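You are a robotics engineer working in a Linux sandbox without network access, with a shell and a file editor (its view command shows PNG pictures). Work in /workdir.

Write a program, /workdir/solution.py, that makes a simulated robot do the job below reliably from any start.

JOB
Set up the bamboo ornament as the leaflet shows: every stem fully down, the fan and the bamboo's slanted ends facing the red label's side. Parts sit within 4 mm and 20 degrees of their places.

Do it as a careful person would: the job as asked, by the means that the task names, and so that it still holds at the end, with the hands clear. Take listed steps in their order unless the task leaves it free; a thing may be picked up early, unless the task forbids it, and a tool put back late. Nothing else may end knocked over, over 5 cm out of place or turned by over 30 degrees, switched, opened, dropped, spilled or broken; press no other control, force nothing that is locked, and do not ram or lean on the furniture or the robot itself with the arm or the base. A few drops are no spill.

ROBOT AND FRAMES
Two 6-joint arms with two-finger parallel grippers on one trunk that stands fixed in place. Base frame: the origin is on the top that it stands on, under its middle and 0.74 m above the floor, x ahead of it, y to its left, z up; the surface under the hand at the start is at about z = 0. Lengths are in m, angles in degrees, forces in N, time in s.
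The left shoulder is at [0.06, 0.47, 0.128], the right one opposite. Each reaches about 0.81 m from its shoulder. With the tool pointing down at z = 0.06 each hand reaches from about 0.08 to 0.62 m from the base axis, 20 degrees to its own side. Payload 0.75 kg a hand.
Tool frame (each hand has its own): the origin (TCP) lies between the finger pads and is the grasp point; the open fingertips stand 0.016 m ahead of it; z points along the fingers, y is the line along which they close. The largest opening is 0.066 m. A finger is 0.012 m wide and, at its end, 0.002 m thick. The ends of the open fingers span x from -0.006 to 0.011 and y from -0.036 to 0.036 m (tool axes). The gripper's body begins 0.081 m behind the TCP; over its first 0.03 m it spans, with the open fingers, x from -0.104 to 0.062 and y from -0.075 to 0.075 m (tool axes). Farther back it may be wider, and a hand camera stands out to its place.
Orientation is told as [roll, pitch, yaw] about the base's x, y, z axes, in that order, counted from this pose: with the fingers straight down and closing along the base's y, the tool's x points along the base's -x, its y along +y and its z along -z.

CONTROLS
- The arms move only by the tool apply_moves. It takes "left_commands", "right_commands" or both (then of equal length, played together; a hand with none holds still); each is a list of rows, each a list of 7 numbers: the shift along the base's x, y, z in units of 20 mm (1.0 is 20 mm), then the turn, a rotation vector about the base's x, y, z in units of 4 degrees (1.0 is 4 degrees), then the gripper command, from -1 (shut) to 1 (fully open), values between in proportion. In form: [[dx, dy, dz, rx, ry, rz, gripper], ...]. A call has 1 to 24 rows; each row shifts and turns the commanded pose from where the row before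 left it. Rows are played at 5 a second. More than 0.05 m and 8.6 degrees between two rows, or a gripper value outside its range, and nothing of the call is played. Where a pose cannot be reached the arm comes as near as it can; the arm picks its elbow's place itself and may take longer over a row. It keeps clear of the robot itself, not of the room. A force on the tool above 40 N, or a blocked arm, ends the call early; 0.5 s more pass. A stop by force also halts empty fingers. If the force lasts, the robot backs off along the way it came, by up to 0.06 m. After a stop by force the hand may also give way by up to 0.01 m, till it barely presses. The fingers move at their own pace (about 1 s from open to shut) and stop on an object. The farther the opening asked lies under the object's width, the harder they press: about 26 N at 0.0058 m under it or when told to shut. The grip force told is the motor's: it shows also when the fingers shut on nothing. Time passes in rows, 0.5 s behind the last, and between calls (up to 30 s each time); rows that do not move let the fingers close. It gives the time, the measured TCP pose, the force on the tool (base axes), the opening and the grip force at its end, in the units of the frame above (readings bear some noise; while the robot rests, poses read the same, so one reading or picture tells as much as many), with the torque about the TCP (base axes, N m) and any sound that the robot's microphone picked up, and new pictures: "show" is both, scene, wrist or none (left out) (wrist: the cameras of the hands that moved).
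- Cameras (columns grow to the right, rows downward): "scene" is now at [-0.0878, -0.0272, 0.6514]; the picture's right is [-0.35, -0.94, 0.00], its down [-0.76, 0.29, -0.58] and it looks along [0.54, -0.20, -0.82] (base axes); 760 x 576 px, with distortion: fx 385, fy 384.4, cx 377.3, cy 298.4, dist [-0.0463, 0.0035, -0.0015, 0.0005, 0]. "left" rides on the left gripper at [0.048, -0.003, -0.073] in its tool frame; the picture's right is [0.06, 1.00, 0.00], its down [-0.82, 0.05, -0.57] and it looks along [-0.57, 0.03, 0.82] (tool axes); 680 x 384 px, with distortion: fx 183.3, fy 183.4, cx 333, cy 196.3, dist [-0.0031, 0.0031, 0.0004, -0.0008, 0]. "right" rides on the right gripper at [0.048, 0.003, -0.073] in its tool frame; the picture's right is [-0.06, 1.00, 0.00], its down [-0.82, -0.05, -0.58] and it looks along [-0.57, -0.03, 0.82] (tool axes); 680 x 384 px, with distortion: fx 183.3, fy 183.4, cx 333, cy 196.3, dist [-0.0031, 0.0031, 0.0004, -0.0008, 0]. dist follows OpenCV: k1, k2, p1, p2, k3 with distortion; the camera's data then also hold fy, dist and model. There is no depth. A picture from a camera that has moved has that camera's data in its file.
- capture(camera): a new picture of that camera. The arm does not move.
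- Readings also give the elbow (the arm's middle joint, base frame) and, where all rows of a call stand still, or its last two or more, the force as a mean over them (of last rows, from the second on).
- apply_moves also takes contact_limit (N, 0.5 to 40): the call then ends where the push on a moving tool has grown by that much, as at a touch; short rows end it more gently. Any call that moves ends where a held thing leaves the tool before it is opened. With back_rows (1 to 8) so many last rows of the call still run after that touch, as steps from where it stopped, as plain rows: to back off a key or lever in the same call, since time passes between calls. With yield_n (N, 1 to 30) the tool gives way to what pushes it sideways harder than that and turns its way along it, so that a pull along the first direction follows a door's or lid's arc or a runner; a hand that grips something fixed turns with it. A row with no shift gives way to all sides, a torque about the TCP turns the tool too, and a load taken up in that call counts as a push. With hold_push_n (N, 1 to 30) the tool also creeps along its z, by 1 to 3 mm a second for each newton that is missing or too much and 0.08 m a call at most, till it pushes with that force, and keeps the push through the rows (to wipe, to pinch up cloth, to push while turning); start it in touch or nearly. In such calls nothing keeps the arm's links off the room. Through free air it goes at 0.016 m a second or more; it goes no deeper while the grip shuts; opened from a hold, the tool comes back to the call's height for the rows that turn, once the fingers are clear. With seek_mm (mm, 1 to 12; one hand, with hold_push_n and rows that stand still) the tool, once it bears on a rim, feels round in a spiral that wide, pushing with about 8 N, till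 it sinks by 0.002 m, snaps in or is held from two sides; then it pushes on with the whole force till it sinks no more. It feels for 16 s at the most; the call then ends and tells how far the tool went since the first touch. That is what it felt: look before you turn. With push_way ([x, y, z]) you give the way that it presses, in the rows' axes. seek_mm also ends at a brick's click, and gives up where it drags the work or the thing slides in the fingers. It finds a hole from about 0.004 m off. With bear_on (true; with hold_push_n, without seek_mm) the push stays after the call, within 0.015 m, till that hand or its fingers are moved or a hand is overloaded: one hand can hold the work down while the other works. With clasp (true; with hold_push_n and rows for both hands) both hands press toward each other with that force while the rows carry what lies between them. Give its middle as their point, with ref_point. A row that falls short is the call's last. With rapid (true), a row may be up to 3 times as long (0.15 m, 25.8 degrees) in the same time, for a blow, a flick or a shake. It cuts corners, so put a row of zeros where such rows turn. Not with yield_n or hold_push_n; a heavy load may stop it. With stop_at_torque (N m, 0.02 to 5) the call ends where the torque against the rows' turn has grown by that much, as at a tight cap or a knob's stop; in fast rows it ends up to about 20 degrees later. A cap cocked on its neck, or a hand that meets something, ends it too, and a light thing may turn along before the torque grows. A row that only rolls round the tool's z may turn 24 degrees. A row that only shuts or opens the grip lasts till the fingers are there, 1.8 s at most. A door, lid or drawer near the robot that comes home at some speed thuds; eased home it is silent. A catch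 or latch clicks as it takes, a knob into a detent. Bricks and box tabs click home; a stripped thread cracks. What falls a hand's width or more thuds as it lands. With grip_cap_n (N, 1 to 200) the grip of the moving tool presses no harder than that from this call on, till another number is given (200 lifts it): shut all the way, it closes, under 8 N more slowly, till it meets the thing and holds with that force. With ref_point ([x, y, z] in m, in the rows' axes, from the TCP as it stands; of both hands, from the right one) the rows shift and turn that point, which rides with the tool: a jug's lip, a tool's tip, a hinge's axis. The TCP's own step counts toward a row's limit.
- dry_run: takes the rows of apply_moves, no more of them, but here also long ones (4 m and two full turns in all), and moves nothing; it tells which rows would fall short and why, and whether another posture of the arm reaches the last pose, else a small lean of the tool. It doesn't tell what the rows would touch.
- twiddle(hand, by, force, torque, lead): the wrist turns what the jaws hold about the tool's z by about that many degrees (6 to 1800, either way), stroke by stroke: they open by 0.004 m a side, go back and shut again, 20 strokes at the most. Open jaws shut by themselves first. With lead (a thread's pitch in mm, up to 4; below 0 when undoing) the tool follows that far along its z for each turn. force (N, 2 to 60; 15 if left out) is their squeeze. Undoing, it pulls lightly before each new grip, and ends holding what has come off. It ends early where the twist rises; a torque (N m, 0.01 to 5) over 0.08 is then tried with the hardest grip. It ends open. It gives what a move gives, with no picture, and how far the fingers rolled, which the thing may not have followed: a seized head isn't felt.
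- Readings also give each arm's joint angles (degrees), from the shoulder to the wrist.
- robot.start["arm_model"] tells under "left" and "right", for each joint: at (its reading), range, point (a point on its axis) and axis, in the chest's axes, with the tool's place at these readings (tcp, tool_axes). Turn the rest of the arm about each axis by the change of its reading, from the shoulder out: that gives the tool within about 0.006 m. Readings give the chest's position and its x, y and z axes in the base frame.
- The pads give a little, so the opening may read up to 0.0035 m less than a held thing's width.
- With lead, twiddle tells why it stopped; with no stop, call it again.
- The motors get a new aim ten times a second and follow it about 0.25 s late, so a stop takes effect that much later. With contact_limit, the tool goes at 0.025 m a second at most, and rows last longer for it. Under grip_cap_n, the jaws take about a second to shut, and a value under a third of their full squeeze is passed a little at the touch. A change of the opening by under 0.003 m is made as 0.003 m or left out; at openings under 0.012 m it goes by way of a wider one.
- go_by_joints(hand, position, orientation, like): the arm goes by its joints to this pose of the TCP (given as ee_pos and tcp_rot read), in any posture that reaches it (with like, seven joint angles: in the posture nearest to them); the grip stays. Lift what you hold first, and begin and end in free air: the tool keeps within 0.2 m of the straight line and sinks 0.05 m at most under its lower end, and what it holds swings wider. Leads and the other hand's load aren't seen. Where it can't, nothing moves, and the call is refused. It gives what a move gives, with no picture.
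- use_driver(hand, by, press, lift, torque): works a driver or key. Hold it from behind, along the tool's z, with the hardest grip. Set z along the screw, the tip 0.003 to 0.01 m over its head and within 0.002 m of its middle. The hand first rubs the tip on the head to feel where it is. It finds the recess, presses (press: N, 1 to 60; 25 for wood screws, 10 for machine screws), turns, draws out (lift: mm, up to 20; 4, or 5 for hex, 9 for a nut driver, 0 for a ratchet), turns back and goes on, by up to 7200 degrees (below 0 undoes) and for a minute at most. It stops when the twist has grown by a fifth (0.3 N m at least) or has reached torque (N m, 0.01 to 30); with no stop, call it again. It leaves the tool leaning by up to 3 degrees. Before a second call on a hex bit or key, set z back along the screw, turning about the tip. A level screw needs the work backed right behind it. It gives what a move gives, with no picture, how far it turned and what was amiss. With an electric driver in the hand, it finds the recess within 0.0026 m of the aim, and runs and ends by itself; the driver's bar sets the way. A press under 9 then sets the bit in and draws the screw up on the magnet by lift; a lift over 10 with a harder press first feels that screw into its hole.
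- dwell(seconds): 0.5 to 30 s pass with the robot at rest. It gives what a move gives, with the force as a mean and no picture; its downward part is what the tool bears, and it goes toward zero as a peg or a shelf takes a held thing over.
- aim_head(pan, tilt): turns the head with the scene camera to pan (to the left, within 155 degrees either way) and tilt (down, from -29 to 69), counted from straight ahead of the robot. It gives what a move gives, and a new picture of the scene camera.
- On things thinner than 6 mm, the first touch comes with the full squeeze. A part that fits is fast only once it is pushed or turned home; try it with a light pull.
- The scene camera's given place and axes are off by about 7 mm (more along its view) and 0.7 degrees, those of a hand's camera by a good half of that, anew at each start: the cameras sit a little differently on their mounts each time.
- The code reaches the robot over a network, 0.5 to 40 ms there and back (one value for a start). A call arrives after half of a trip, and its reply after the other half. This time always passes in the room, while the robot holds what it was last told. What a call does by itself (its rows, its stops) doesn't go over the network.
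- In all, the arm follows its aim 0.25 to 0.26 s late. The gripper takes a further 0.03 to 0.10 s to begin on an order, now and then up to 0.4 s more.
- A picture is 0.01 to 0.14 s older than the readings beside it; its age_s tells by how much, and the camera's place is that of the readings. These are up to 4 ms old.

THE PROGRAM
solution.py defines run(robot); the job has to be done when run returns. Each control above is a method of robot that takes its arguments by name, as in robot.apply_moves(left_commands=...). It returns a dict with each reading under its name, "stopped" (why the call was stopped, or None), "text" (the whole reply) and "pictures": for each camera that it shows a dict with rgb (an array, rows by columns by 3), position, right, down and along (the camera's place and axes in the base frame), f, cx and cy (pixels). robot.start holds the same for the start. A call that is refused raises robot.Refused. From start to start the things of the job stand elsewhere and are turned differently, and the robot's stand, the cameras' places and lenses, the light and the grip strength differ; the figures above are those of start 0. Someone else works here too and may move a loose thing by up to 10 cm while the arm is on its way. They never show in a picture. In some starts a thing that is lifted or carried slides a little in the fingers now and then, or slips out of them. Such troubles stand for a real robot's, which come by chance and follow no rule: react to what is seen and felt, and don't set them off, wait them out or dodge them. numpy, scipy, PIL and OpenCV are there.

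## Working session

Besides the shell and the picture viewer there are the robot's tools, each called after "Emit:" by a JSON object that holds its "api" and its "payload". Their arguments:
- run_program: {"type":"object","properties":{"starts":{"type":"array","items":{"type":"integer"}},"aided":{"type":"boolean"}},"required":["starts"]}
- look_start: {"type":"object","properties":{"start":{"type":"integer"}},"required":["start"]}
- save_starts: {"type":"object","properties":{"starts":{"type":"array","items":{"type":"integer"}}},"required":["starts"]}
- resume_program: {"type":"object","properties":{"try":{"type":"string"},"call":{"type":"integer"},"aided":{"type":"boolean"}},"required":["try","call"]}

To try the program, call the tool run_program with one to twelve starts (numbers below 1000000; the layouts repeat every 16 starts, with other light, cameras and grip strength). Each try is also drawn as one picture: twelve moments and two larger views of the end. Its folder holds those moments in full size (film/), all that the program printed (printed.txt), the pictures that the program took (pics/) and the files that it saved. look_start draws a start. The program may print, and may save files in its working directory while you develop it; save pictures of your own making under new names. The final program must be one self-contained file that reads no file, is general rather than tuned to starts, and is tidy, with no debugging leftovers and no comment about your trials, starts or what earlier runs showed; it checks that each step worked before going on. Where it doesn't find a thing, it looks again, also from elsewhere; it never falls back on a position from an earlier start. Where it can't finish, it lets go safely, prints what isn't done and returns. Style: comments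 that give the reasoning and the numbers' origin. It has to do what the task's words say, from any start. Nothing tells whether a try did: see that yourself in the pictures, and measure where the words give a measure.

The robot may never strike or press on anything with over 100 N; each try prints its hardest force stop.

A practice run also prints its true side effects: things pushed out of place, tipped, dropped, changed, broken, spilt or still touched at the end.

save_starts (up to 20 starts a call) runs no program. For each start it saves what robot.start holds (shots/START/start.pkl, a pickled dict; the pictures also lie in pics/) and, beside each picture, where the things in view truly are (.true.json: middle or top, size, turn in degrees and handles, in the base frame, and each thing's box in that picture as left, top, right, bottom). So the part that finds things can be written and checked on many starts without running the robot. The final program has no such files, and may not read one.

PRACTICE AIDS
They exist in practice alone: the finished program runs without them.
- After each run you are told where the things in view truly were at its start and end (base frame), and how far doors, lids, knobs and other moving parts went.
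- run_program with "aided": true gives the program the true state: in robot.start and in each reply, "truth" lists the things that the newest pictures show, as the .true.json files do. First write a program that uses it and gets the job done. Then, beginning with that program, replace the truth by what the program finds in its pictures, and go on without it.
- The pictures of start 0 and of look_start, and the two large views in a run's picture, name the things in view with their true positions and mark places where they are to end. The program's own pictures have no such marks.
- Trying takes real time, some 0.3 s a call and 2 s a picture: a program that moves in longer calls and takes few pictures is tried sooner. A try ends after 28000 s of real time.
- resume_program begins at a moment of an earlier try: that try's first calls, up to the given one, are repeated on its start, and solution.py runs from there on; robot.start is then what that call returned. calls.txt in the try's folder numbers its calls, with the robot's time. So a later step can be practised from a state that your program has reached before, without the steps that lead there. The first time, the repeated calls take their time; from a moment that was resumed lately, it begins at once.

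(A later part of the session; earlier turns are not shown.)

```bash
cd /workdir && cat src/d_arm.py
```

```text
# ---------------------------------------------------------------- moving an arm

class Arm:
    """One arm. Its readings are off by some mm and degrees; `errors` holds what explains that:
    six joint offsets, a shift of the shoulder, and a shift and a turn of the camera on its mount.
    Everything outside this class is in true poses and true joint angles."""

    ERROR_SIZES = np.r_[np.array([1, 0.5, 0.5, 2.5, 1.5, 2.5]) * DEG, [2.5 * MM] * 3,
                        [3 * MM] * 3, [0.4 * DEG] * 3]
    LEVERS = np.array([0.6, 0.6, 0.5, 0.25, 0.3, 0.13])  # how far each joint moves the hand, m/rad
    # A joint sags under its command by this much for each metre of lever that the arm's weight has
    # on it, and friction holds it till the command leads it by SLACK (both from logged moves; the
    # slack on the low side, as too much of it would make the joint overshoot).
    SOFTNESS = np.array([0, 2.15, 2.0, 4.5, 2.3, 0]) * DEG
    SLACK = np.array([0.22, 0.55, 0.38, 0.05, 0.05, 0.28]) * DEG

    def __init__(self, robot, side, scene):
        self.robot, self.side, self.scene = robot, side, scene
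        self.other, self.errors = None, np.zeros(len(self.ERROR_SIZES))
        self.opening = WIDEST  # as told to the fingers
        self.load = None       # the Part in the fingers
        self.ahead = []        # tool poses that it is about to take; the other arm keeps off them
        self.shunned = []      # postures in which a step has gone wrong
        # The robot keeps the hand, taken as wide open, out of this (mapped with dry_run).
        self.guard = cylinder(shift(SHOULDERS[side] * [1, 1, 0]), 119, (0, 88))
        self.take_reading(robot.start)
        self.lead = np.zeros(6)  # where each joint's command lies within its slack
        picture = robot.start["pictures"][side]
        axes = np.array([picture["right"], picture["down"], picture["along"]]).T
        camera = pose(Rotation.from_matrix(axes).as_matrix(), picture["position"])
        self.mount = inverse(self.reading[1]) @ camera
        self.lens = Lens(picture)

    def take_reading(self, reply):
        joints = np.delete(reply[self.side + "_joint angles"], 2) * DEG
        if self.side == "left":
            joints *= [-1, 1, 1, -1, 1, -1]  # its rolling joints count the other way
        rotation = Rotation.from_euler("xyz", reply[self.side + "_tcp_rot"], degrees=True)
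        self.reading = joints, pose(rotation.as_matrix() @ np.diag([-1, 1, -1]),
                                    reply[self.side + "_ee_pos"])
        self.width = reply[self.side + "_gripper_width"]
        self.force = np.array(reply[self.side + "_wrist_force"])

    def true_tool(self, joints, read_tool, errors):
        shoulder = SHOULDERS[self.side]
        return (links(joints + errors[:6], shoulder + errors[6:9])[0]
                @ inverse(links(joints, shoulder)[0]) @ read_tool)

    @property
    def shoulder(self):
        return SHOULDERS[self.side] + self.errors[6:9]

    @property
    def camera(self):
        """The camera's pose on the tool."""
        return self.mount @ twist(self.errors[9:])

    @property
    def tool(self):
        return self.true_tool(*self.reading, self.errors)

    @property
    def q(self):
        return posture(self.tool, self.shoulder)[0]

    def on_tool(self):
        """The balls that ride on the tool as it is now, its load among them."""
        balls = gripper_balls(self.width)
        return np.vstack([balls, self.load.balls_in(self.load.grip)]) if self.load else balls

    def balls(self, tools, on_tool):
        """Centres and radii of the arm in all of these poses together."""
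        centres, radii = arm_balls(posture(np.array(tools), self.shoulder)[0], self.shoulder, on_tool)
        return centres.reshape(-1, 3), np.tile(radii, len(tools))

    def claim(self):
        """The room that the other arm has to leave to this one."""
        return self.balls([self.tool] + self.ahead, self.on_tool())

    def screen(self, ahead=()):
        """What of it may hide something from the other arm's camera."""
        return self.balls([self.tool, *ahead], gripper_balls(self.width))

    def clearance(self, q, on_tool=None, solids=None, shun_other=True):
        """The least gap to anything in postures q. Parts far from the TCP count as a little
        bigger, since a degree or two of sag moves them more."""
        on_tool = self.on_tool() if on_tool is None else on_tool
        centres, radii = arm_balls(q, self.shoulder, on_tool)
        count = len(on_tool)
        radii[:count] += 0.03 * norm(on_tool[:, :3])
        gap = gaps(centres, radii, self.scene.obstacles() if solids is None else solids,
                   self.other.claim() if shun_other else None).min(-1)
        own = norm(centres[..., :count:3, None, :] - centres[..., None, -4:, :])
        read_tool, hand = links(q - self.errors[:6], SHOULDERS[self.side])[0], gripper_balls(WIDEST)
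        return np.min([gap, (own - radii[:count:3, None] - radii[-4:]).min((-1, -2)),
                       gaps(carry(read_tool, hand[:, :3]), hand[:, 3], [self.guard]).min(-1)], 0)

    def call(self, control, **arguments):
        try:
            reply = getattr(self.robot, control)(**arguments)
        except self.robot.Refused as refusal:
            raise Trouble(f"the robot refused a move: {refusal}") from None
        self.take_reading(reply)
        self.other.take_reading(reply)
        return reply

    def sag(self, q):
        """The weight counts as one part at the hand's middle and 0.35 of that at the elbow."""
        tool, elbow, wrist = links(q[:, None] + 1e-4 * np.vstack([np.zeros(6), np.eye(6)]), self.shoulder)
        height = 0.35 * elbow[..., 2] + wrist[..., 2] + 0.1 * tool[..., 2, 2]
        return self.SOFTNESS * (height[:, 1:] - height[:, :1]) / 1e-4

    def follow(self, postures, picture=False):
        """Moves through these postures. The rows count from where the arm is read to be, and allow
        for the change in its sag. Where a joint turns round, its command crosses the slack at once."""
        path, leads = np.vstack([self.q, postures]), [self.lead]
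        for step in np.diff(path, axis=0):
            leads.append(np.clip(leads[-1] + 10 * step, -self.SLACK, self.SLACK))
        aims = links(path + leads + self.sag(path) - self.errors[:6], SHOULDERS[self.side])[0]
        rows = []
        for step in difference(aims[:-1], aims[1:]) / ([20 * MM] * 3 + [4 * DEG] * 3):
            count = int(max(norm(step[:3]) / 2.4, norm(step[3:]) / 2.1)) + 1  # within a row's limits
            rows += [[*map(float, step / count), self.grip_command]] * count
        self.lead = np.zeros(6)
        view = self.play(rows, picture)
        # A joint that has not stirred has taken up its part of the move in its slack.
        stuck = np.abs(self.q - path[0]) < 0.15 * DEG
        self.lead = np.clip(leads[-1] + stuck * (path[-1] - self.q), -self.SLACK, self.SLACK)
        return view

    @property
    def grip_command(self):
        return float(np.clip(2 * self.opening / WIDEST - 1, -1, 1))

    def still(self, count):
        return [[0.0] * 6 + [self.grip_command]] * count

    def play(self, rows, picture=False):
        """Plays rows; gives a View from their end if asked. A stop, or a load lost, is Trouble."""
        rows = rows + self.still(2 if picture else 0)
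        for first in range(0, len(rows), 24):
            last = first + 24 >= len(rows)
            reply = self.call("apply_moves", show="wrist" if picture and last else "none",
                              **{self.side + "_commands": rows[first:first + 24]})
            if reply["stopped"]:
                raise Trouble(f"the {self.side} arm was stopped: {reply['stopped']}")
            if self.load and self.emptied():
                raise Trouble(f"the {self.load.kind.name} has slipped out of the fingers")
        return View(self, reply) if picture else None

    def look(self):
        return self.play([], picture=True)

    def line(self, goal, step=10 * MM):
        """Postures that take the tool straight to a pose."""
        start = self.tool
        way = difference(start, goal)
        count = int(np.ceil(max(norm(way[:3]) / step, norm(way[3:]) / (5 * DEG), 1)))
        steps = twist(np.linspace(0, 1, count + 1)[1:, None] * way)
        poses = pose(steps[:, :3, :3] @ start[:3, :3], steps[:, :3, 3] + start[:3, 3])
        return posture(poses, self.shoulder)[0]

    def glide(self, goal, picture=False):
        return self.follow(self.line(goal), picture)

    def nudge(self, offset):
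        self.glide(shift(offset) @ self.tool)

    def settle(self, goal, within):
        """Works the tool in on a pose, as friction leaves it short. `within`: mm along its axes."""
        before = np.inf
        for _ in range(5):
            miss = difference(ORIGIN, inverse(goal) @ self.tool)
            if (np.abs(miss[:3]) < np.multiply(within, MM)).all() and norm(miss[3:]) < 1.5 * DEG:
                return
            if norm(miss[:3]) > max(0.8 * before, 8 * MM):
                raise Trouble(f"something holds the {self.side} hand up")
            before = norm(miss[:3])
            self.glide(goal)

    def lift(self, offset):
        """Moves by an offset, and on along it till the readings show that it has got there."""
        goal, way = self.tool[:3, 3] + offset, unit(offset)
        for _ in range(3):
            left = (goal - self.tool[:3, 3]) @ way
            if left < 3 * MM:
                return
            self.nudge(left * way)

    def touch_down(self):
        """Goes straight down till it meets something, by 0.36 m at the most."""
        rows = [[0, 0, -0.75, 0, 0, 0, self.grip_command]] * 24
        self.call("apply_moves", show="none", contact_limit=6, **{self.side + "_commands": rows})

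    def set_opening(self, opening):
        if abs(opening - self.opening) > 1 * MM:
            self.opening = min(opening, WIDEST)
            self.play(self.still(1))

    def grips(self, width):
        """Whether the shut fingers have met something about that wide. The pads give up to 3.5 mm,
        and a sprig's head is thinner in places than its outline."""
        return width - 9 * MM < self.width < width + 4 * MM

    def emptied(self):
        return self.width < 0.4 * MM

    def clear_of(self, tool, least=0.0):
        """The pose nearest to the given one, and at least so much higher, that has 15 mm of room
        all round and a straight way to it that is nowhere tighter than there."""
        offsets = np.vstack([grid([-1, 0, 1], [-1, 0, 1], [0]) * side + height * Z for side in (10 * MM, 22 * MM)
                             for height in np.r_[0, 6, 12:140:16] * MM + least]
                            + [np.outer(np.r_[15:100:15] * -MM, tool[:3, 2]) + least * Z])
        q, room = posture(along(offsets, np.linspace(0, 1, 7)) @ tool, self.shoulder)
        gap = self.clearance(q)
        lack = (np.maximum(15 * MM - gap[-1], 0) + 3 * np.maximum(gap[0] - gap.min(0), 0)
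                + np.maximum(np.minimum(room[0], 0) - room.min(0), 0))
        return shift(offsets[(norm(offsets) + 15 * lack).argmin()]) @ tool

    def get_clear(self):
        for enough in (10 * MM, 4 * MM, 0):
            if self.clearance(self.q) < enough:
                self.glide(self.clear_of(self.tool))

    def route(self, goal, rng):
        """Postures from here to a goal, joined by straight runs in the joints that keep clear of
        everything. A tree of runs grows from either end toward random stops till the two meet."""
        ends = np.array([self.q, goal])
        on_tool, solids = self.on_tool(), self.scene.obstacles()
        at_ends = self.clearance(ends, on_tool, solids)
        if at_ends[1] < 0 or (goal < LOWEST - 3 * DEG).any() or (goal > HIGHEST + 3 * DEG).any():
            raise NoWay(f"the {self.side} arm cannot be where it should go")

        def reach(a, b):
            """Gives b if the run from a to b is free, else a posture short of what blocks it.
            Near its ends a way may be as tight as they are; it has to open up from there."""
            q = np.linspace(a, b, int(np.abs(b - a) @ self.LEVERS / (15 * MM)) + 3)
            away = norm((q[:, None] - ends) * self.LEVERS)
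            needed = np.minimum((at_ends - 3 * MM + 0.06 * care * away).min(1), care * 18 * MM)
            blocked = self.clearance(q, on_tool, solids) < needed
            return q[int(0.7 * blocked.argmax())] if blocked.any() else b

        def grow(tree, stop):
            way = min(tree, key=lambda way: norm((way[-1] - stop) * self.LEVERS))
            tree.append(way + [reach(way[-1], stop)])
            return tree[-1]

        def shortened(way):
            for _ in range(50):
                a, b = np.sort(rng.integers(0, len(way) - 1, 2))
                cut = [way[n] + rng.choice([n == b, rng.random()]) * (way[n + 1] - way[n]) for n in (a, b)]
                if a < b and reach(*cut) is cut[1]:
                    way = way[:a + 1] + cut + way[b + 1:]
                    way = [q for q, before in zip(way, [np.inf] + way) if norm(q - before) > 1e-6]
            return np.array(way)

        care = 1
        if reach(ends[0], goal) is goal:
            return ends
        # The stops lie around the straight way, mostly above it, and ever farther out. From under
        # the other arm the only way out may be backward, so some lie behind the tool.
        count = 600
        share = np.clip(rng.uniform(-0.4, 1.4, (count, 1)), 0, 1)
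        size, spread = rng.uniform(0.1, 1, (count, 1)), np.linspace(0.5, 3, count)[:, None]
        tools = links(ends[0] * (1 - share) + ends[1] * share, self.shoulder)[0]
        up = np.where(rng.random((count, 1)) < 0.2, -tools[:, :3, 2], Z)
        tools[:, :3, 3] += size * (spread * rng.normal(0, 0.05, (count, 3)) + 0.2 * up)
        tools = tools @ twist(size * spread * rng.normal(0, [0] * 3 + [0.25] * 3, (count, 6)))
        trees = [[ends[0]]], [[ends[1]]]
        for n, stop in enumerate(np.clip(posture(tools, self.shoulder)[0], LOWEST, HIGHEST)):
            care = np.interp(n, [200, count], [1, 0.4])  # a tight way is better than none
            first = grow(trees[n % 2], stop)
            second = grow(trees[1 - n % 2], first[-1])
            if second[-1] is first[-1]:
                way = first + second[-2::-1]
                return shortened(way[::-1] if n % 2 else way)
        raise NoWay(f"no free way for the {self.side} arm")

    def travel(self, goal, picture=False):
        """Goes to a posture around the obstacles, slowly at both ends and where it is tight."""
        self.get_clear()
        way = self.route(goal, self.scene.rng)
        fine = np.vstack([np.linspace(a, b, 30)[1:] for a, b in zip(way, way[1:])])
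        fine = np.vstack([way[:1], fine])
        tools = links(fine, self.shoulder)[0]
        steps = difference(tools[:-1], tools[1:])
        # A row is at most 32 mm, 7.5 degrees of the tool and 10 degrees of any joint.
        rows = np.max([norm(steps[:, :3]) / (32 * MM), norm(steps[:, 3:]) / (7.5 * DEG),
                       np.abs(np.diff(fine, axis=0)).max(1) / (10 * DEG)], 0)
        time = np.r_[0, np.cumsum(rows * np.interp(self.clearance(fine[1:]), [18 * MM, AMPLE], [1.7, 1]))]
        pace = np.minimum(1, 0.4 * (1 + np.arange(int(time[-1]) + 3)))
        pace = np.minimum(pace, pace[::-1])
        ticks = np.cumsum(pace) / pace.sum() * time[-1]
        postures = np.stack([np.interp(ticks, time, joint) for joint in fine.T], 1)
        return self.follow(postures, picture)

    def park(self):
        """Goes high over its own side of the table, out of the other arm's way."""
        tool = shift([0.27, SHOULDERS[self.side][1], 0.36]) @ tool_facing(0, 0)
        goal = posture(tool, self.shoulder)[0]
        if np.abs(goal - self.q).max() > 6 * DEG:
            self.travel(goal)

    def make_room(self):
        """Sends the other arm away. If this one bars its way, this one goes first."""
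        try:
            self.other.park()
        except NoWay:
            self.park()
            self.other.park()
```

```bash
cd /workdir && cat src/h_plan.py; cat dev/trace.py dev/drop.py
```

```text
# ---------------------------------------------------------------- where to look from

def outlooks(arm, targets, distances, shun_other):
    """Postures, clear of everything, from which the arm's camera has one of the targets in the
    open upper part of its picture. Gives them with the camera's poses."""
    count, rng = len(targets), arm.scene.rng
    roll = rng.uniform(-np.pi, np.pi, count) * (rng.random(count) < 0.5)
    tools = (tool_facing(rng.uniform(-np.pi, np.pi, count), rng.uniform(0, 85 * DEG, count))
             @ turn(Z, roll))
    cameras = tools @ arm.camera
    pixels = rng.uniform([0.2, 0.16], [0.8, 0.33], (count, 2)) * arm.lens.size
    rays = unit((cameras[:, :3, :3] @ arm.lens.rays(pixels)[..., None])[..., 0])
    tools[:, :3, 3] = targets - rays * rng.uniform(*distances, (count, 1)) - cameras[:, :3, 3]
    q, room = posture(tools, arm.shoulder)
    good = np.flatnonzero(room > 2 * DEG)[:400]
    good = good[arm.clearance(q[good], shun_other=shun_other) > 16 * MM]
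    return q[good], tools[good] @ arm.camera


def showing(lens, area, cameras, points, near):
    """How well each camera shows each point, from 0 to 1, and from which direction. Beyond `near`
    things get small; flat views come out dark, and steep ones hide a part's stem under its head."""
    toward = cameras[..., None, :3, 3] - points
    inside = lookup(area, lens.pixels(carry(inverse(cameras), points))) > 0
    slope = np.interp(unit(toward)[..., 2], [0.25, 0.5, 0.87, 1], [0.02, 1, 1, 0.35])
    return inside * slope * np.minimum(1, near / norm(toward)) ** 2, unit(toward)


def offers(arm, points, weights, distances, earlier, solids, shun_other=False):
    """Outlooks on some points: postures, camera poses, and how much each adds to earlier views.
    A point that has been seen is worth less, and hardly anything from the same direction."""
    targets = points[arm.scene.rng.choice(len(points), 4000, p=weights / weights.sum())]
    q, cameras = outlooks(arm, targets, distances, shun_other)
    near = np.mean(distances)
    # The arm comes to rest a degree or two off, so the points must be well inside the picture.
    area = cv2.erode(arm.lens.open_area(arm.camera, arm.width), np.ones((21, 21), np.uint8))
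    gain, directions = showing(arm.lens, area, cameras, points, near)
    for view in earlier:
        seen, direction = showing(view.lens, view.bits, view.camera, points, near)
        alike = np.exp(-norm(directions - direction) ** 2 / 0.6)
        gain *= 1 - seen * view.sees(points, solids) * (0.3 + 0.65 * alike)
    best = np.argsort(-gain @ weights)[:max(60, 4000 // len(points))]
    screen = arm.other.screen(arm.other.ahead[:1]) if shun_other else None
    free = unhidden(cameras[best, :3, 3], points, solids, screen)
    return q[best], cameras[best], (gain[best] * free) @ weights


# ---------------------------------------------------------------- how to hold a part

AZIMUTHS = np.arange(0, 360, 10) * DEG
BACK_OFF = 45 * MM              # the fingers come and go along their own axis from this far
HOVER = (HOLE_DEPTH + 12) * MM  # over its seat, a part waits 12 mm above the hole
LET_GO = 12 * MM                # it is let go this far above its seat, and slides down the rest
SPARE = 10 * MM                 # the fingers open at least this much wider than what they take
REPICK, HANDOVER = 6, 12        # what these detours cost, on the scale of ease()


class Grasps:
    """The ways to hold a kind of part. Each has a height on its axis, a tilt (0: from the top,
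    180: from the foot) and a depth (how far the TCP goes past the axis), and comes in all
    AZIMUTHS round the axis. `tools` are the tool's poses in the part's frame."""

    def __init__(self, kind):
        hold, self.tilt, self.depth = grid(range(len(kind.holds)), np.r_[0:91:10, 110, 130, 155, 180],
                                           [-12, -7, 0]).T
        self.height, half = np.array(kind.holds)[hold.astype(int)].T
        self.width = 2 * half * MM
        self.tools = (along(Z, self.height[:, None] * MM) @ tool_facing(AZIMUTHS, self.tilt[:, None] * DEG)
                      @ along(Z, self.depth[:, None] * MM))
        # A hold with the fingertips alone is less sure, and so is one from the side: there the
        # part can swing about the line between the pads, and the arm is at its softest.
        self.cost = (self.depth / 9) ** 2 + np.sin(self.tilt * DEG) ** 2
        own = kind.solids(ORIGIN)
        self.usable = np.zeros(self.tools.shape[:2], bool)
        for n, tools in enumerate(self.tools):
            if self.depth[n] < -10 and half[n] > STEM:
                continue
            tools = tools if kind.depth else tools[:1]
            shut, apart = gripper_balls(self.width[n] + 3 * MM), gripper_balls(self.width[n] + SPARE)
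            coming = tools[:, None] @ along(Z, np.linspace(0, -BACK_OFF, 4))
            self.usable[n] = ((gaps(carry(tools, shut[:, :3]), shut[:, 3], own).min(-1) > 0)
                              & (gaps(carry(coming, apart[:, :3]), apart[:, 3], own).min((1, 2)) > 4 * MM))

    def rate(self, rating, wanted):
        """Applies a rating to the wanted grasps; gives a table (way, azimuth) of costs."""
        costs = np.full(self.usable.shape, np.inf)
        for width in np.unique(self.width):
            chosen = np.broadcast_to(wanted, costs.shape) & (self.width == width)[:, None]
            if chosen.any():
                costs[chosen] = rating(self.tools[chosen], width)
        return costs


GRASPS = {kind: Grasps(kind) for kind in set(ORDER)}


def ease(arm, stages, solids, shun_other=False):
    """Rates short straight moves that belong together. A stage is (tool poses, opening).
    Gives a cost for each move, infinite where it cannot be made."""
    q, room = posture(np.array([tools for tools, _ in stages]), arm.shoulder)
    swing, room = np.abs(q - q[0]).max((0, 2)), room.min(0)
    gap = np.where((room > 0) & (swing < 55 * DEG), AMPLE, -1.0)
    for postures, (_, opening) in zip(q, stages):
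        alive = np.flatnonzero(gap > 0)
        for some in np.array_split(alive, len(alive) // 600 + 1):
            gap[some] = np.minimum(gap[some], arm.clearance(postures[some], gripper_balls(opening),
                                                            solids, shun_other))
    cost = (6 * np.exp(-gap.clip(0) / (5 * MM)) + 1.5 * np.exp(-room.clip(0) / (7 * DEG))
            + (swing / (35 * DEG)) ** 2
            + sum(4 * np.exp(-(norm((q[0] - bad) * arm.LEVERS) / 0.12) ** 2) for bad in arm.shunned))
    return np.where(gap > 1 * MM, cost, np.inf)


def backed_off(tools, share=1.0):
    return tools @ along(Z, -share * BACK_OFF)


def open_stages(tools, width):
    return [(backed_off(tools, share), width + SPARE) for share in (0, 0.5, 1)]


def best_opening(arm, tool, width, solids):
    """The opening that leaves as much room inside the fingers as outside, up to 14 mm a side."""
    q = posture(backed_off(tool, np.linspace(0, 1, 4)), arm.shoulder)[0]
    return max(np.minimum(width + np.r_[8:29:4] * MM, WIDEST), key=lambda opening: min(
        (opening - width) / 2, arm.clearance(q, gripper_balls(opening), solids).min()))


def placing_ease(arm, part, hole, tools, width):
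    """For grasps given as tool poses in the frame of the hole's seat."""
    seat = arm.scene.seat(hole)
    return ease(arm, open_stages(seat @ along(Z, LET_GO) @ tools, width)
                + [(seat @ along(Z, HOVER) @ tools, width)], arm.scene.obstacles(part))


def way_out(part):
    """The shift that frees a part: up its axis out of a hole, else straight up."""
    return (part.frame[:3, 2] if part.upright else Z) * HOVER


def picking_ease(arm, part, tools, width):
    tools = part.frame @ tools
    cost = ease(arm, open_stages(tools, width) + [(shift(way_out(part)) @ tools, width)],
                arm.scene.obstacles(part, LOW_TABLE))
    tips = gripper_balls(width + SPARE)[[0, 3, len(FINGER_BALLS), len(FINGER_BALLS) + 3], :3]
    return np.where(carry(tools, tips)[..., 2].min(-1) > 2 * MM, cost, np.inf)


def best_of(tables):
    """The cheapest entry of {arm: costs (way, azimuth)}: cost, arm, way, azimuth."""
    arm = min(tables, key=lambda arm: tables[arm].min())
    return tables[arm].min(), arm, *np.unravel_index(tables[arm].argmin(), tables[arm].shape)


class Plan:
    """The costs of bringing a part into its hole. One that no hand can put in facing the right
    way goes in turned and is picked up again. `whim` adds chance, so that a new try differs."""

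    def __init__(self, arms, part, hole, whim):
        self.arms, self.part, self.hole, self.whim = arms, part, hole, whim
        self.grasps = grasps = GRASPS[part.kind]
        self.holding = np.where(grasps.usable, grasps.cost[:, None], np.inf)
        self.holding += whim * arms[0].scene.rng.random(self.holding.shape)
        placing = {arm: grasps.rate(lambda *grasp: placing_ease(arm, part, hole, *grasp),
                                    grasps.usable.any(1, keepdims=True)) for arm in arms}
        count = len(AZIMUTHS)
        # What is left to do once it is in the hole, turned by each of the AZIMUTHS.
        self.turning = np.zeros(count)
        if part.kind.faces:
            once = REPICK + np.array([min((self.holding + costs + np.roll(costs, -n, 1)).min()
                                          for costs in placing.values()) for n in range(count)])
            once[::count // part.kind.faces] = 0
            self.turning = np.min([once[n] + np.roll(once, n) for n in range(count)], 0)
        # What is left to do once a hand has it in each grasp.
        self.home = {arm: np.min([np.roll(costs, -n, 1) + self.turning[n] for n in range(count)], 0)
                     for arm, costs in placing.items()}

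    def taking_over(self, taker, tool, width):
        """The costs (way, azimuth) of taking the part out of a hand that has it at `tool`.
        If the taker cannot place it either, it hands it back in another grasp."""
        giver = np.vstack([np.c_[carry(frame, balls[:, :3]), balls[:, 3]] for frame, opening in
                           open_stages(tool, width)[::2] for balls in [gripper_balls(opening)]])

        def rating(tools, width):
            balls = gripper_balls(width + SPARE)
            centres = carry(np.array([tools, backed_off(tools, 0.6)]), balls[:, :3])
            gap = gaps(centres, balls[:, 3], [], (giver[:, :3], giver[:, 3])).min((0, 2))
            return np.where(gap > 4 * MM, 8 * np.exp(-gap.clip(0) / (6 * MM)), np.inf)

        costs = self.holding + np.minimum(self.home[taker], 2 * HANDOVER)
        draw = costs + 5 * taker.scene.rng.random(costs.shape)
        return costs + self.grasps.rate(rating, np.isfinite(costs) & (draw <= np.sort(draw, None)[800]))

    def first_grasp(self):
        """Cost, arm, way and azimuth of the best way to pick the part up."""
        grasps = self.grasps
        # A lying part that is taken far from its middle may swing down as it is lifted.
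        lever = (grasps.height[:, None] - self.part.kind.length / 2) * norm(self.part.frame[:2, 2])
        picking = {arm: self.holding + (lever / 30) ** 2
                   + grasps.rate(lambda *grasp: picking_ease(arm, self.part, *grasp), grasps.usable)
                   for arm in self.arms}
        totals = {arm: picking[arm] + self.home[arm] for arm in self.arms}
        if best_of(totals)[0] > HANDOVER + 6:
            for arm, costs in picking.items():
                for way in np.argsort(costs.min(1))[:14]:
                    grasp = way, costs[way].argmin()
                    if np.isfinite(costs[grasp]):
                        rest = self.taking_over(arm.other, grasps.tools[grasp], grasps.width[way]).min()
                        totals[arm][grasp] = min(totals[arm][grasp], costs[grasp] + HANDOVER + rest)
        return best_of(totals)

    def seating(self):
        """Cost and turn of the best way to put the part in as it is held."""
        arm = self.part.holder
        costs = (placing_ease(arm, self.part, self.hole, turn(Z, AZIMUTHS) @ inverse(self.part.grip), arm.width)
                 + self.turning + self.whim * arm.scene.rng.random(len(AZIMUTHS)))
        return costs.min(), AZIMUTHS[costs.argmin()]

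    def meeting(self):
        """Where both hands can have the held part: its frame, and the taker's way and azimuth."""
        giver, taker, grasps = self.part.holder, self.part.holder.other, self.grasps
        rng, solids, held = giver.scene.rng, giver.scene.obstacles(), inverse(self.part.grip)
        costs, found = self.taking_over(taker, held, giver.width), []
        for grasp in zip(*np.unravel_index(np.argsort(costs, None)[:30], costs.shape)):
            # Between the arms and low, so that it would not fall far.
            frames = (pose(Rotation.random(3000, rng).as_matrix(),
                           rng.uniform([0.15, -0.2, 0.1], [0.42, 0.2, 0.3], (3000, 3)))
                      @ along(Z, -self.part.kind.heart * MM))
            hands = (giver, held, giver.width), (taker, grasps.tools[grasp], grasps.width[grasp[0]])
            for arm, tool, _ in hands:
                frames = frames[posture(frames @ tool, arm.shoulder)[1] > 5 * DEG]
            frames = frames[giver.clearance(posture(frames @ held, giver.shoulder)[0], shun_other=False) > 20 * MM]
            if len(frames):
                total = (costs[grasp] + 4 * frames[:, 2, 3]
                         + sum(ease(arm, open_stages(frames @ tool, width), solids) for arm, tool, width in hands))
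                found.append((total.min(), frames[total.argmin()], *grasp))
        cost, *best = min(found, key=lambda entry: entry[0], default=[np.inf])
        if not np.isfinite(cost):
            raise Trouble(f"the {self.part.kind.name} cannot be handed over as it is held")
        return best


def resting_place(part):
    """The tool pose that lays a held part as low as it can on a free piece of the table."""
    arm, count = part.holder, 6000
    rng, solids = arm.scene.rng, arm.scene.obstacles(table=LOW_TABLE)
    tools = (tool_facing(rng.uniform(-np.pi, np.pi, count), rng.uniform(0, 80 * DEG, count))
             @ turn(Z, rng.uniform(-np.pi, np.pi, count)))
    balls = arm.on_tool()
    lowest = (carry(tools, balls[:, :3])[..., 2] - balls[:, 3]).min(1)
    tools[:, :3, 3] = np.c_[rng.uniform([0.1, -0.35], [0.45, 0.12], (count, 2)), 3 * MM - lowest]
    tools = tools[posture(tools, arm.shoulder)[1] > 0]
    own = part.balls_in(part.grip)
    centres = carry(tools, own[:, :3])
    cost = (ease(arm, open_stages(tools, arm.width) + [(shift(HOVER * Z) @ tools, arm.width)], solids)
            + centres[..., 2].mean(1) / (5 * MM)
            + (AMPLE - gaps(centres, own[:, 3], solids[:-1]).min(1)) / (2 * MM))
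    if not np.isfinite(cost).any():
        raise Trouble(f"there is no room to put the {part.kind.name} down")
    return tools[cost.argmin()]




# ======== development trace (not part of the final program)
import pickle, time, os, functools, traceback
np.set_printoptions(precision=1, suppress=True, linewidth=250)
_LOG = []
def log(*a):
    if not _LOG: _LOG.append(open('log.txt', 'w'))
    print(*a, file=_LOG[0], flush=True)
_T = dict(views=[], moves=[], fits=[], time=0, truth=[], job=None, depth=0, calls=0)
_NAMES = {'purple kale rosette': 'kale rosette'}
def dv(a, b): return difference(a, b) / ([MM] * 3 + [DEG] * 3)
def _state(sc):
    return dict(base=sc.base, leaflet=sc.leaflet, stands={h: s.frame for h, s in sc.stands.items()},
                parts=[(None if p.frame is None else p.frame.copy(), p.lost, p.holder and p.holder.side) for p in sc.parts])
_call = Arm.call
def _call2(self, control, **k):
    r = _call(self, control, **k); _T['time'] = r['time']; _T['calls'] += 1
    if r.get('truth'): _T['truth'] = r['truth']
    if r.get('heard'): log('   HEARD', r['heard'], r['time'], 'call', _T['calls'])
    if r.get('stopped'): log('   STOPPED', r['stopped'], r['time'], 'call', _T['calls'], self.width, self.force)
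    _T['reply'] = r; _T['moves'].append((self.side, k.get(self.side + '_commands'), self.reading, self.force, self.width, r['time'], r['stopped'], _T.get('tag'), self.load and self.load.kind.name))
    return r
Arm.call = _call2
_vinit = View.__init__
def _vinit2(self, arm, reply):
    _vinit(self, arm, reply); self.n = len(_T['views'])
    _T['views'].append(dict(tag=_T.get('tag', ''), side=arm.side, reading=self.reading, opening=self.opening, screen=self.screen, call=_T['calls'],
                            jpg=cv2.imencode('.png', self.rgb)[1], truth=reply.get('truth'), t=reply['time'], state=_state(arm.scene)))
View.__init__ = _vinit2
def _truth_of(part):
    sc = _T['job'].scene
    c = [t for t in _T['truth'] if _NAMES.get(t['name'], t['name']) == part.kind.name]
    b = [t for t in _T['truth'] if t['name'] == 'ornament base']
    if b: _T['off'] = sc.base[:3, 3] - np.array(b[0]['centre']) * [1, 1, 0]
    if not c or part.frame is None or 'off' not in _T: return ''
    L = {PINE: 128, BERRY: 118, PLUM: 125, KALE: 76}.get(part.kind, part.kind.length)
    mine = part.point(L / 2); t = min(c, key=lambda t: norm(t['centre'] + _T['off'] - mine))
    return 'TRUE %s tilt %s/%.0f yaw %s/%.0f' % ((t['centre'] + _T['off'] - mine) / MM, t.get('tilt'), np.arccos(part.frame[2, 2]) / DEG, t.get('yaw'), heading(part.frame) / DEG)
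_locate = Fitter.locate
def _locate2(self, rng, by_colour=False):
    f = _locate(self, rng, by_colour); guess, views = self.guess, self.views
    name = next((k.name for k in ORDER if k.look is self.look), 'block')
    _T['fits'].append(dict(name=name, views=[getattr(v, 'n', -1) for v in views], cams=[v.camera for v in views], guess=guess.frame, pivot=guess.pivot, spread=guess.spread, frame=f.frame, support=f.merit, tag=_T.get('tag')))
    if _T.get('tag') not in ('take_stock', 'survey'):
        extra = ''
        if _T.get('part') is not None and _T['part'].kind.look is self.look:
            p = _T['part']; q = Part(p.kind, f.frame); extra = _truth_of(q)
            if not p.holder: extra += ' col %.2f' % agreement(self.look, f.frame[None], views, [v.sees(carry(f.frame, self.look.points), self.solids) for v in views])[0]
        log('      fit#%d' % (len(_T['fits']) - 1), name[:5], [getattr(v, 'n', -1) for v in views], '%.2f/%d' % (f.merit, f.count), 'BLIND' * bool(0.4 * DEG < guess.spread[4] < 0.6 * DEG), f.steps * guess.spread / ([MM] * 3 + [DEG] * 3), extra)
    return f
Fitter.locate = _locate2
_jfit = Job.fit
def _jfit2(self, part, *a, **k):
    _T['part'] = part
    try: return _jfit(self, part, *a, **k)
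    finally: _T['part'] = None
Job.fit = _jfit2
_find_part = find_part
def find_part(kind, hint, views, scene):
    f = _find_part(kind, hint, views, scene)
    log('    find', kind.name, len(views), f and '%.2f/%d' % (f.merit, f.count), f and f.frame[:3, 3] / MM, f and f.frame[:3, 2])
    return f
_calibrate = calibrate
def calibrate(arms, s):
    r = _calibrate(arms, s); _T['cal'] = r[1]; return r
_track = track_base
def track_base(views, scene):
    b = scene.base; r = _track(views, scene); d = dv(b, scene.base)[[0, 1, 5]]
    if not r or np.abs(d).max() > 1: log('      base', r, d)
    return r
def _wrap(cls, name, before=None, after=None):
    f = getattr(cls, name)
    @functools.wraps(f)
    def g(self, *a, **k):
        old = _T.get('tag'); 
        if before: _T['tag'] = name; log('[%.0f c%d cpu%.0f r%d]' % (_T['time'], _T['calls'], time.process_time(), time.time() % 100000), name, before(self, *a, **k))
        try: r = f(self, *a, **k)
        finally: _T['tag'] = old
        if after: log('    ', name, '->', after(self, r, *a, **k))
        return r
    setattr(cls, name, g)
def _foot(job, part, mouth): return (part.point(0) - mouth) / MM
def _stock(j):
    return '\n' + '\n'.join('       %s %s %s' % (p.kind.name, 'LOST' if p.lost else '%s %s %.0f' % (p.frame[:3, 3] / MM, p.frame[:3, 2], heading(p.frame) / DEG), '') for p in j.scene.parts) + '\n       stands %s leaflet %s' % ([(h, s.frame[:2, 3] / MM) for h, s in j.scene.stands.items()], j.scene.leaflet is not None and (j.scene.leaflet[:2, 3] / MM, round(heading(j.scene.leaflet) / DEG)))
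_wrap(Job, 'survey', lambda j: '', lambda j, r: (_T['cal'].round(2).tolist(), j.scene.base[:2, 3] / MM, heading(j.scene.base) / DEG, [a.errors[:6] / DEG for a in j.arms]))
_wrap(Job, 'take_stock', lambda j, v: len(v), lambda j, r, v: _stock(j))
_wrap(Job, 'search', lambda j: '')
_wrap(Job, 'inspect', lambda j: '', lambda j, r: j.missing())
_wrap(Job, 'fill', lambda j, h: '================ %d %s' % (h, ORDER[h].name))
_wrap(Job, 'pick', lambda j, arm, p, w, a: (arm.side, p.kind.name, 'h%d t%d d%d az%d' % (GRASPS[p.kind].height[w], GRASPS[p.kind].tilt[w], GRASPS[p.kind].depth[w], a * 10), _truth_of(p)),
      lambda j, r, arm, p, w, a: 'width %.1f force %s' % (arm.width / MM, arm.force))
_wrap(Job, 'insert', lambda j, p, h, t: (p.holder.side, 'turned %.0f' % (t / DEG)))
_wrap(Job, 'hand_over', lambda j, p: '')
_wrap(Job, 'put_down', lambda j, p: '')
_wrap(Job, 'recover', lambda j, t, regrasp: ('TROUBLE', t, [a.width for a in j.arms]))
_wrap(Job, 'sight', None, lambda j, r, p, h, watching=False: 'foot %s axis %s' % (_foot(j, p, h), p.frame[:2, 2] / DEG))
_wrap(Job, 'verify', None, lambda j, r, ps, v: '; '.join('%s %s z %.1f yaw %.0f' % (p.kind.name[:5], 'LOST' if p.lost else '', p.frame[2, 3] / MM - HOLE_FLOOR, wrapped(heading(p.frame) - heading(j.scene.base)) / DEG) for p in ps))
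_wrap(Plan, 'first_grasp', None, lambda p, r: 'cost %.1f' % r[0])
_wrap(Plan, 'seating', None, lambda p, r: 'cost %.1f' % r[0])
_lower, _nudge, _settle, _setop = Job.lower, Arm.nudge, Arm.settle, Arm.set_opening
def _lower2(self, part, hole, aside):
    _T['low'] = (self, part, hole); _T['steps'] = []
    try: return _lower(self, part, hole, aside)
    finally: _T['low'] = None; log('     lower', ' '.join(_T['steps']))
def _nudge2(self, offset):
    _nudge(self, offset)
    if _T.get('low'): _T['steps'].append('(%.1f %.1f %.1f|%.1f)' % (*_foot(*_T['low']), self.force[2]))
def _settle2(self, goal, within):
    a = dv(ORIGIN, inverse(goal) @ self.tool); n = _T['calls']; _settle(self, goal, within)
    log('       settle', a, _T['calls'] - n, dv(ORIGIN, inverse(goal) @ self.tool))
def _setop2(self, o):
    _setop(self, o)
    if o == 0: log('       shut %.1f' % (self.width / MM), _T['reply'][self.side + '_grasp_force'])
Job.lower, Arm.nudge, Arm.settle, Arm.set_opening = _lower2, _nudge2, _settle2, _setop2
_jinit = Job.__init__
def _jinit2(self, robot): _jinit(self, robot); _T['job'] = self
Job.__init__ = _jinit2
_run = run
def run(robot):
    try: _run(robot)
    except Exception: log(traceback.format_exc()); raise
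    finally:
        j = _T['job']; log('END', _T['time'], _T['calls'], 'pictures', len(_T['views']), 'cpu', time.process_time(), 'r', time.time() % 100000, j.missing())
        pickle.dump(dict(views=_T['views'], fits=_T['fits'], moves=_T['moves'], errors={a.side: a.errors for a in j.arms}, start=robot.start, base=j.scene.base), open('views.pkl', 'wb'))


# ======== development only: lets parts fall, to try the recovery
_D = dict(rng=None, plan={}, seen={})
_play = Arm.play
def _play2(self, rows, picture=False):
    part = self.load
    if _D['rng'] is None: _D['rng'] = np.random.default_rng(int(abs(self.robot.start['right_wrist_force'][0] * 1e3 + self.robot.start['left_ee_pos'][0] * 1e6)))
    rng = _D['rng']
    if part and self.opening == 0 and len(rows) > 3 and _T.get('tag') in ('pick', 'insert'):
        if part not in _D['plan']: _D['plan'][part] = rng.integers(1, 22) if rng.random() < 0.28 else 10 ** 6
        left = _D['plan'][part]
        _D['plan'][part] -= len(rows)
        if 0 < left <= len(rows):
            _play(self, rows[:left]); rows = rows[left:]
            log('   DROP', part.kind.name, 'foot', part.point(0) / MM, 'axis', part.frame[:3, 2], 'call', _T['calls'])
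            g = float(np.clip(2 * (self.width + 0.012) / WIDEST - 1, -1, 1))
            self.call('apply_moves', show='none', **{self.side + '_commands': [[0.] * 6 + [g]] * 3})
            self.call('apply_moves', show='none', **{self.side + '_commands': self.still(1)})
            return _play(self, self.still(1))
    return _play(self, rows, picture)
Arm.play = _play2
```

```bash
cd /workdir && grep -n "" runs/018_start65/log.txt | sed -n '1,2000p' | grep -n -i -E "fill|fan|TROUBLE|DROP|HEARD|search|inspect" | cut -c1-230 | sed -n 1,140p
```

```text
8:8:    find gold fan 15 0.96/190 [302.8  10.9   6.5] [-0.1 -0.1  1. ]
20:20:       gold fan [302.9  10.8   6.4] [-0.1 -0.1  1. ] -53 
24:24:[107 c25 cpu31 r83296] fill ================ 0 short bamboo
45:45:[179 c56 cpu36 r83388] fill ================ 1 middle bamboo
66:66:[231 c85 cpu40 r83481] fill ================ 2 tall bamboo
89:89:[300 c121 cpu46 r83602] fill ================ 3 pine sprig
101:101:   DROP pine sprig foot [ 202.7 -267.9  101.6] axis [-0.5  0.7  0.4] call 132
102:102:[328 c135 cpu48 r83645] recover ('TROUBLE', Trouble('the pine sprig has slipped out of the fingers'), [0.0, 0.0659])
103:103:[330 c136 cpu48 r83647] search 
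125:125:       gold fan [302.9  10.8   6.4] [-0.1 -0.1  1. ] -53 
162:162:[448 c181 cpu69 r83811] fill ================ 4 pine sprig
169:169:   DROP pine sprig foot [ 351.1 -246.    32.7] axis [ 0.5 -0.8 -0. ] call 190
170:170:[473 c193 cpu70 r83834] recover ('TROUBLE', Trouble('the pine sprig has slipped out of the fingers'), [0.0, 0.0659])
171:171:[474 c194 cpu70 r83835] search 
192:192:       gold fan [302.9  10.8   6.4] [-0.1 -0.1  1. ] -53 
230:230:[582 c238 cpu86 r83983] fill ================ 5 berry sprig
254:254:[635 c268 cpu92 r84059] fill ================ 6 plum blossom sprig
265:265:   DROP plum blossom sprig foot [ 375.  -403.1  128.7] axis [ 0.1 -0.1  1. ] call 279
266:266:   HEARD thud, thud, thud 662.2 call 280
267:267:[664 c282 cpu94 r84088] recover ('TROUBLE', Trouble('the plum blossom sprig has slipped out of the fingers'), [0.0, 0.0659])
268:268:[666 c283 cpu94 r84089] search 
289:289:       gold fan [302.9  10.8   6.4] [-0.1 -0.1  1. ] -53 
327:327:[781 c346 cpu108 r84248] fill ================ 7 gold fan
329:329:[781 c346 cpu109 r84249] pick ('right', 'gold fan', 'h80 t0 d0 az0', 'TRUE [-1.1 -3.4  0. ] tilt 0/7 yaw -54.0/-53')
419:419:[876 c412 cpu129 r84410] recover ('TROUBLE', Trouble('the gold fan did not go into its hole'), [0.003, 0.0655])
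446:446:[919 c427 cpu139 r84484] recover ('TROUBLE', Unseen('the gold fan is not seen in the fingers'), [0.003, 0.0644])
448:448:[943 c435 cpu141 r84515] search 
466:466:    find gold fan 5 0.69/238 [ 105.6 -113.6    5.3] [ 0.3 -0.9  0. ]
485:485:       gold fan [ 105.4 -113.5    5.5] [ 0.4 -0.9  0. ] 21 
489:489:[1140 c477 cpu189 r84735] pick ('right', 'gold fan', 'h35 t60 d-12 az260', 'TRUE [-8.2  8.2 -0.2] tilt 90/89 yaw -159.0/21')
559:559:[1264 c565 cpu200 r84912] recover ('TROUBLE', Trouble('the gold fan did not go into its hole'), [0.0104, 0.0659])
561:561:[1284 c574 cpu201 r84932] search 
575:575:    find gold fan 5 0.80/275 [ 139.7 -346.5    5.7] [-0.4  0.9  0. ]
585:585:       gold fan [ 139.9 -346.6    6. ] [-0.4  0.9 -0. ] -158 
589:589:[1343 c588 cpu213 r84997] pick ('right', 'gold fan', 'h35 t70 d-12 az260', 'TRUE [-7.2  7.4  0.2] tilt 90/90 yaw 22.0/-158')
659:659:[1452 c668 cpu227 r85170] recover ('TROUBLE', Trouble('the gold fan did not go into its hole'), [0.0104, 0.0659])
717:717:[1551 c750 cpu236 r85333] recover ('TROUBLE', Trouble('the gold fan did not go into its hole'), [0.01, 0.0659])
722:722:[1569 c757 cpu238 r85362] recover ('TROUBLE', Trouble('the base has been moved'), [0.01, 0.0659])
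724:724:[1584 c763 cpu239 r85380] search 
736:736:    find gold fan 5 0.82/312 [136.7  -2.5  35.8] [ 0.4 -0.9 -0.1]
745:745:       gold fan [136.7  -2.6  35.9] [ 0.4 -0.9 -0.1] 21 
749:749:[1632 c774 cpu245 r85424] pick ('left', 'gold fan', 'h35 t80 d-12 az270', 'TRUE [-0.4  0.3 -0.2] tilt 94/93 yaw -159.0/21')
777:777:[1691 c806 cpu250 r85495] fill ================ 8 kale rosette
799:799:[1740 c828 cpu256 r85548] recover ('TROUBLE', Trouble('the fingers did not close on the kale rosette'), [0.04, 0.0318])
810:810:[1774 c840 cpu263 r85589] recover ('TROUBLE', Trouble('the fingers did not close on the kale rosette'), [0.04, 0.0318])
821:821:[1807 c853 cpu267 r85626] recover ('TROUBLE', Trouble('the fingers did not close on the kale rosette'), [0.04, 0.0318])
823:823:[1822 c859 cpu268 r85647] search 
843:843:       gold fan [ 310.  -128.3   35.5] [0. 0. 1.] 12 
867:867:   DROP kale rosette foot [366.5 -99.5  89. ] axis [-0.2  0.   1. ] call 897
868:868:[1929 c900 cpu281 r85815] recover ('TROUBLE', Trouble('the kale rosette has slipped out of the fingers'), [0.0, 0.0655])
869:869:[1931 c901 cpu281 r85817] search 
890:890:       gold fan [ 309.8 -128.3   35.5] [0. 0. 1.] 12 
930:930:[2073 c954 cpu309 r86015] inspect 
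941:941:     inspect -> [3]
942:942:[2109 c963 cpu314 r86057] fill ================ 3 pine sprig
943:943:[2109 c963 cpu314 r86057] search 
964:964:       gold fan [ 310.1 -128.4   32.2] [-0. -0.  1.] 17 
967:967:[2152 c973 cpu319 r86096] search 
988:988:       gold fan [ 310.7 -128.1   32.2] [-0. -0.  1.] 17 
991:991:[2200 c983 cpu326 r86142] search 
1012:1012:       gold fan [ 310.3 -128.    32.2] [-0. -0.  1.] 17 
1015:1015:[2243 c992 cpu333 r86194] search 
1036:1036:       gold fan [ 311.2 -128.9   32.2] [-0. -0.  1.] 17 
1039:1039:[2280 c1000 cpu341 r86241] search 
1061:1061:       gold fan [ 310.6 -127.7   32.2] [-0. -0.  1.] 16 
1064:1064:[2334 c1012 cpu349 r86301] search 
1086:1086:       gold fan [ 310.2 -129.3   32.2] [-0. -0.  1.] 17 
1089:1089:[2382 c1022 cpu358 r86351] search 
1111:1111:       gold fan [ 310.8 -128.1   32.2] [-0. -0.  1.] 17 
1114:1114:[2430 c1032 cpu363 r86403] search 
1135:1135:       gold fan [ 310.9 -128.5   32.2] [-0. -0.  1.] 17 
1138:1138:[2476 c1042 cpu368 r86462] search 
1159:1159:       gold fan [ 311.5 -128.9   32.2] [-0. -0.  1.] 17 
1162:1162:[2514 c1050 cpu374 r86512] search 
1183:1183:       gold fan [ 311.2 -129.2   32.2] [-0. -0.  1.] 17 
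1186:1186:[2557 c1060 cpu381 r86565] search 
1208:1208:       gold fan [ 310.8 -127.8   32.2] [-0. -0.  1.] 16 
1211:1211:[2601 c1070 cpu388 r86619] search 
1232:1232:       gold fan [ 310.5 -128.6   32.2] [-0. -0.  1.] 17 
1235:1235:[2649 c1080 cpu393 r86672] search 
1256:1256:       gold fan [ 310.5 -128.5   32.2] [-0. -0.  1.] 17 
1259:1259:[2691 c1090 cpu400 r86723] search 
1280:1280:       gold fan [ 310.1 -128.7   32.2] [-0. -0.  1.] 17 
1283:1283:[2731 c1099 cpu408 r86775] search 
1304:1304:       gold fan [ 311.3 -127.5   32.2] [-0. -0.  1.] 16 
1307:1307:[2780 c1109 cpu416 r86843] search 
1321:1321:    find gold fan 5 0.98/47 [ 311.1 -128.6   36. ] [ 0. -0.  1.]
1330:1330:       gold fan [ 311.2 -128.6   36. ] [ 0. -0.  1.] 13 
```

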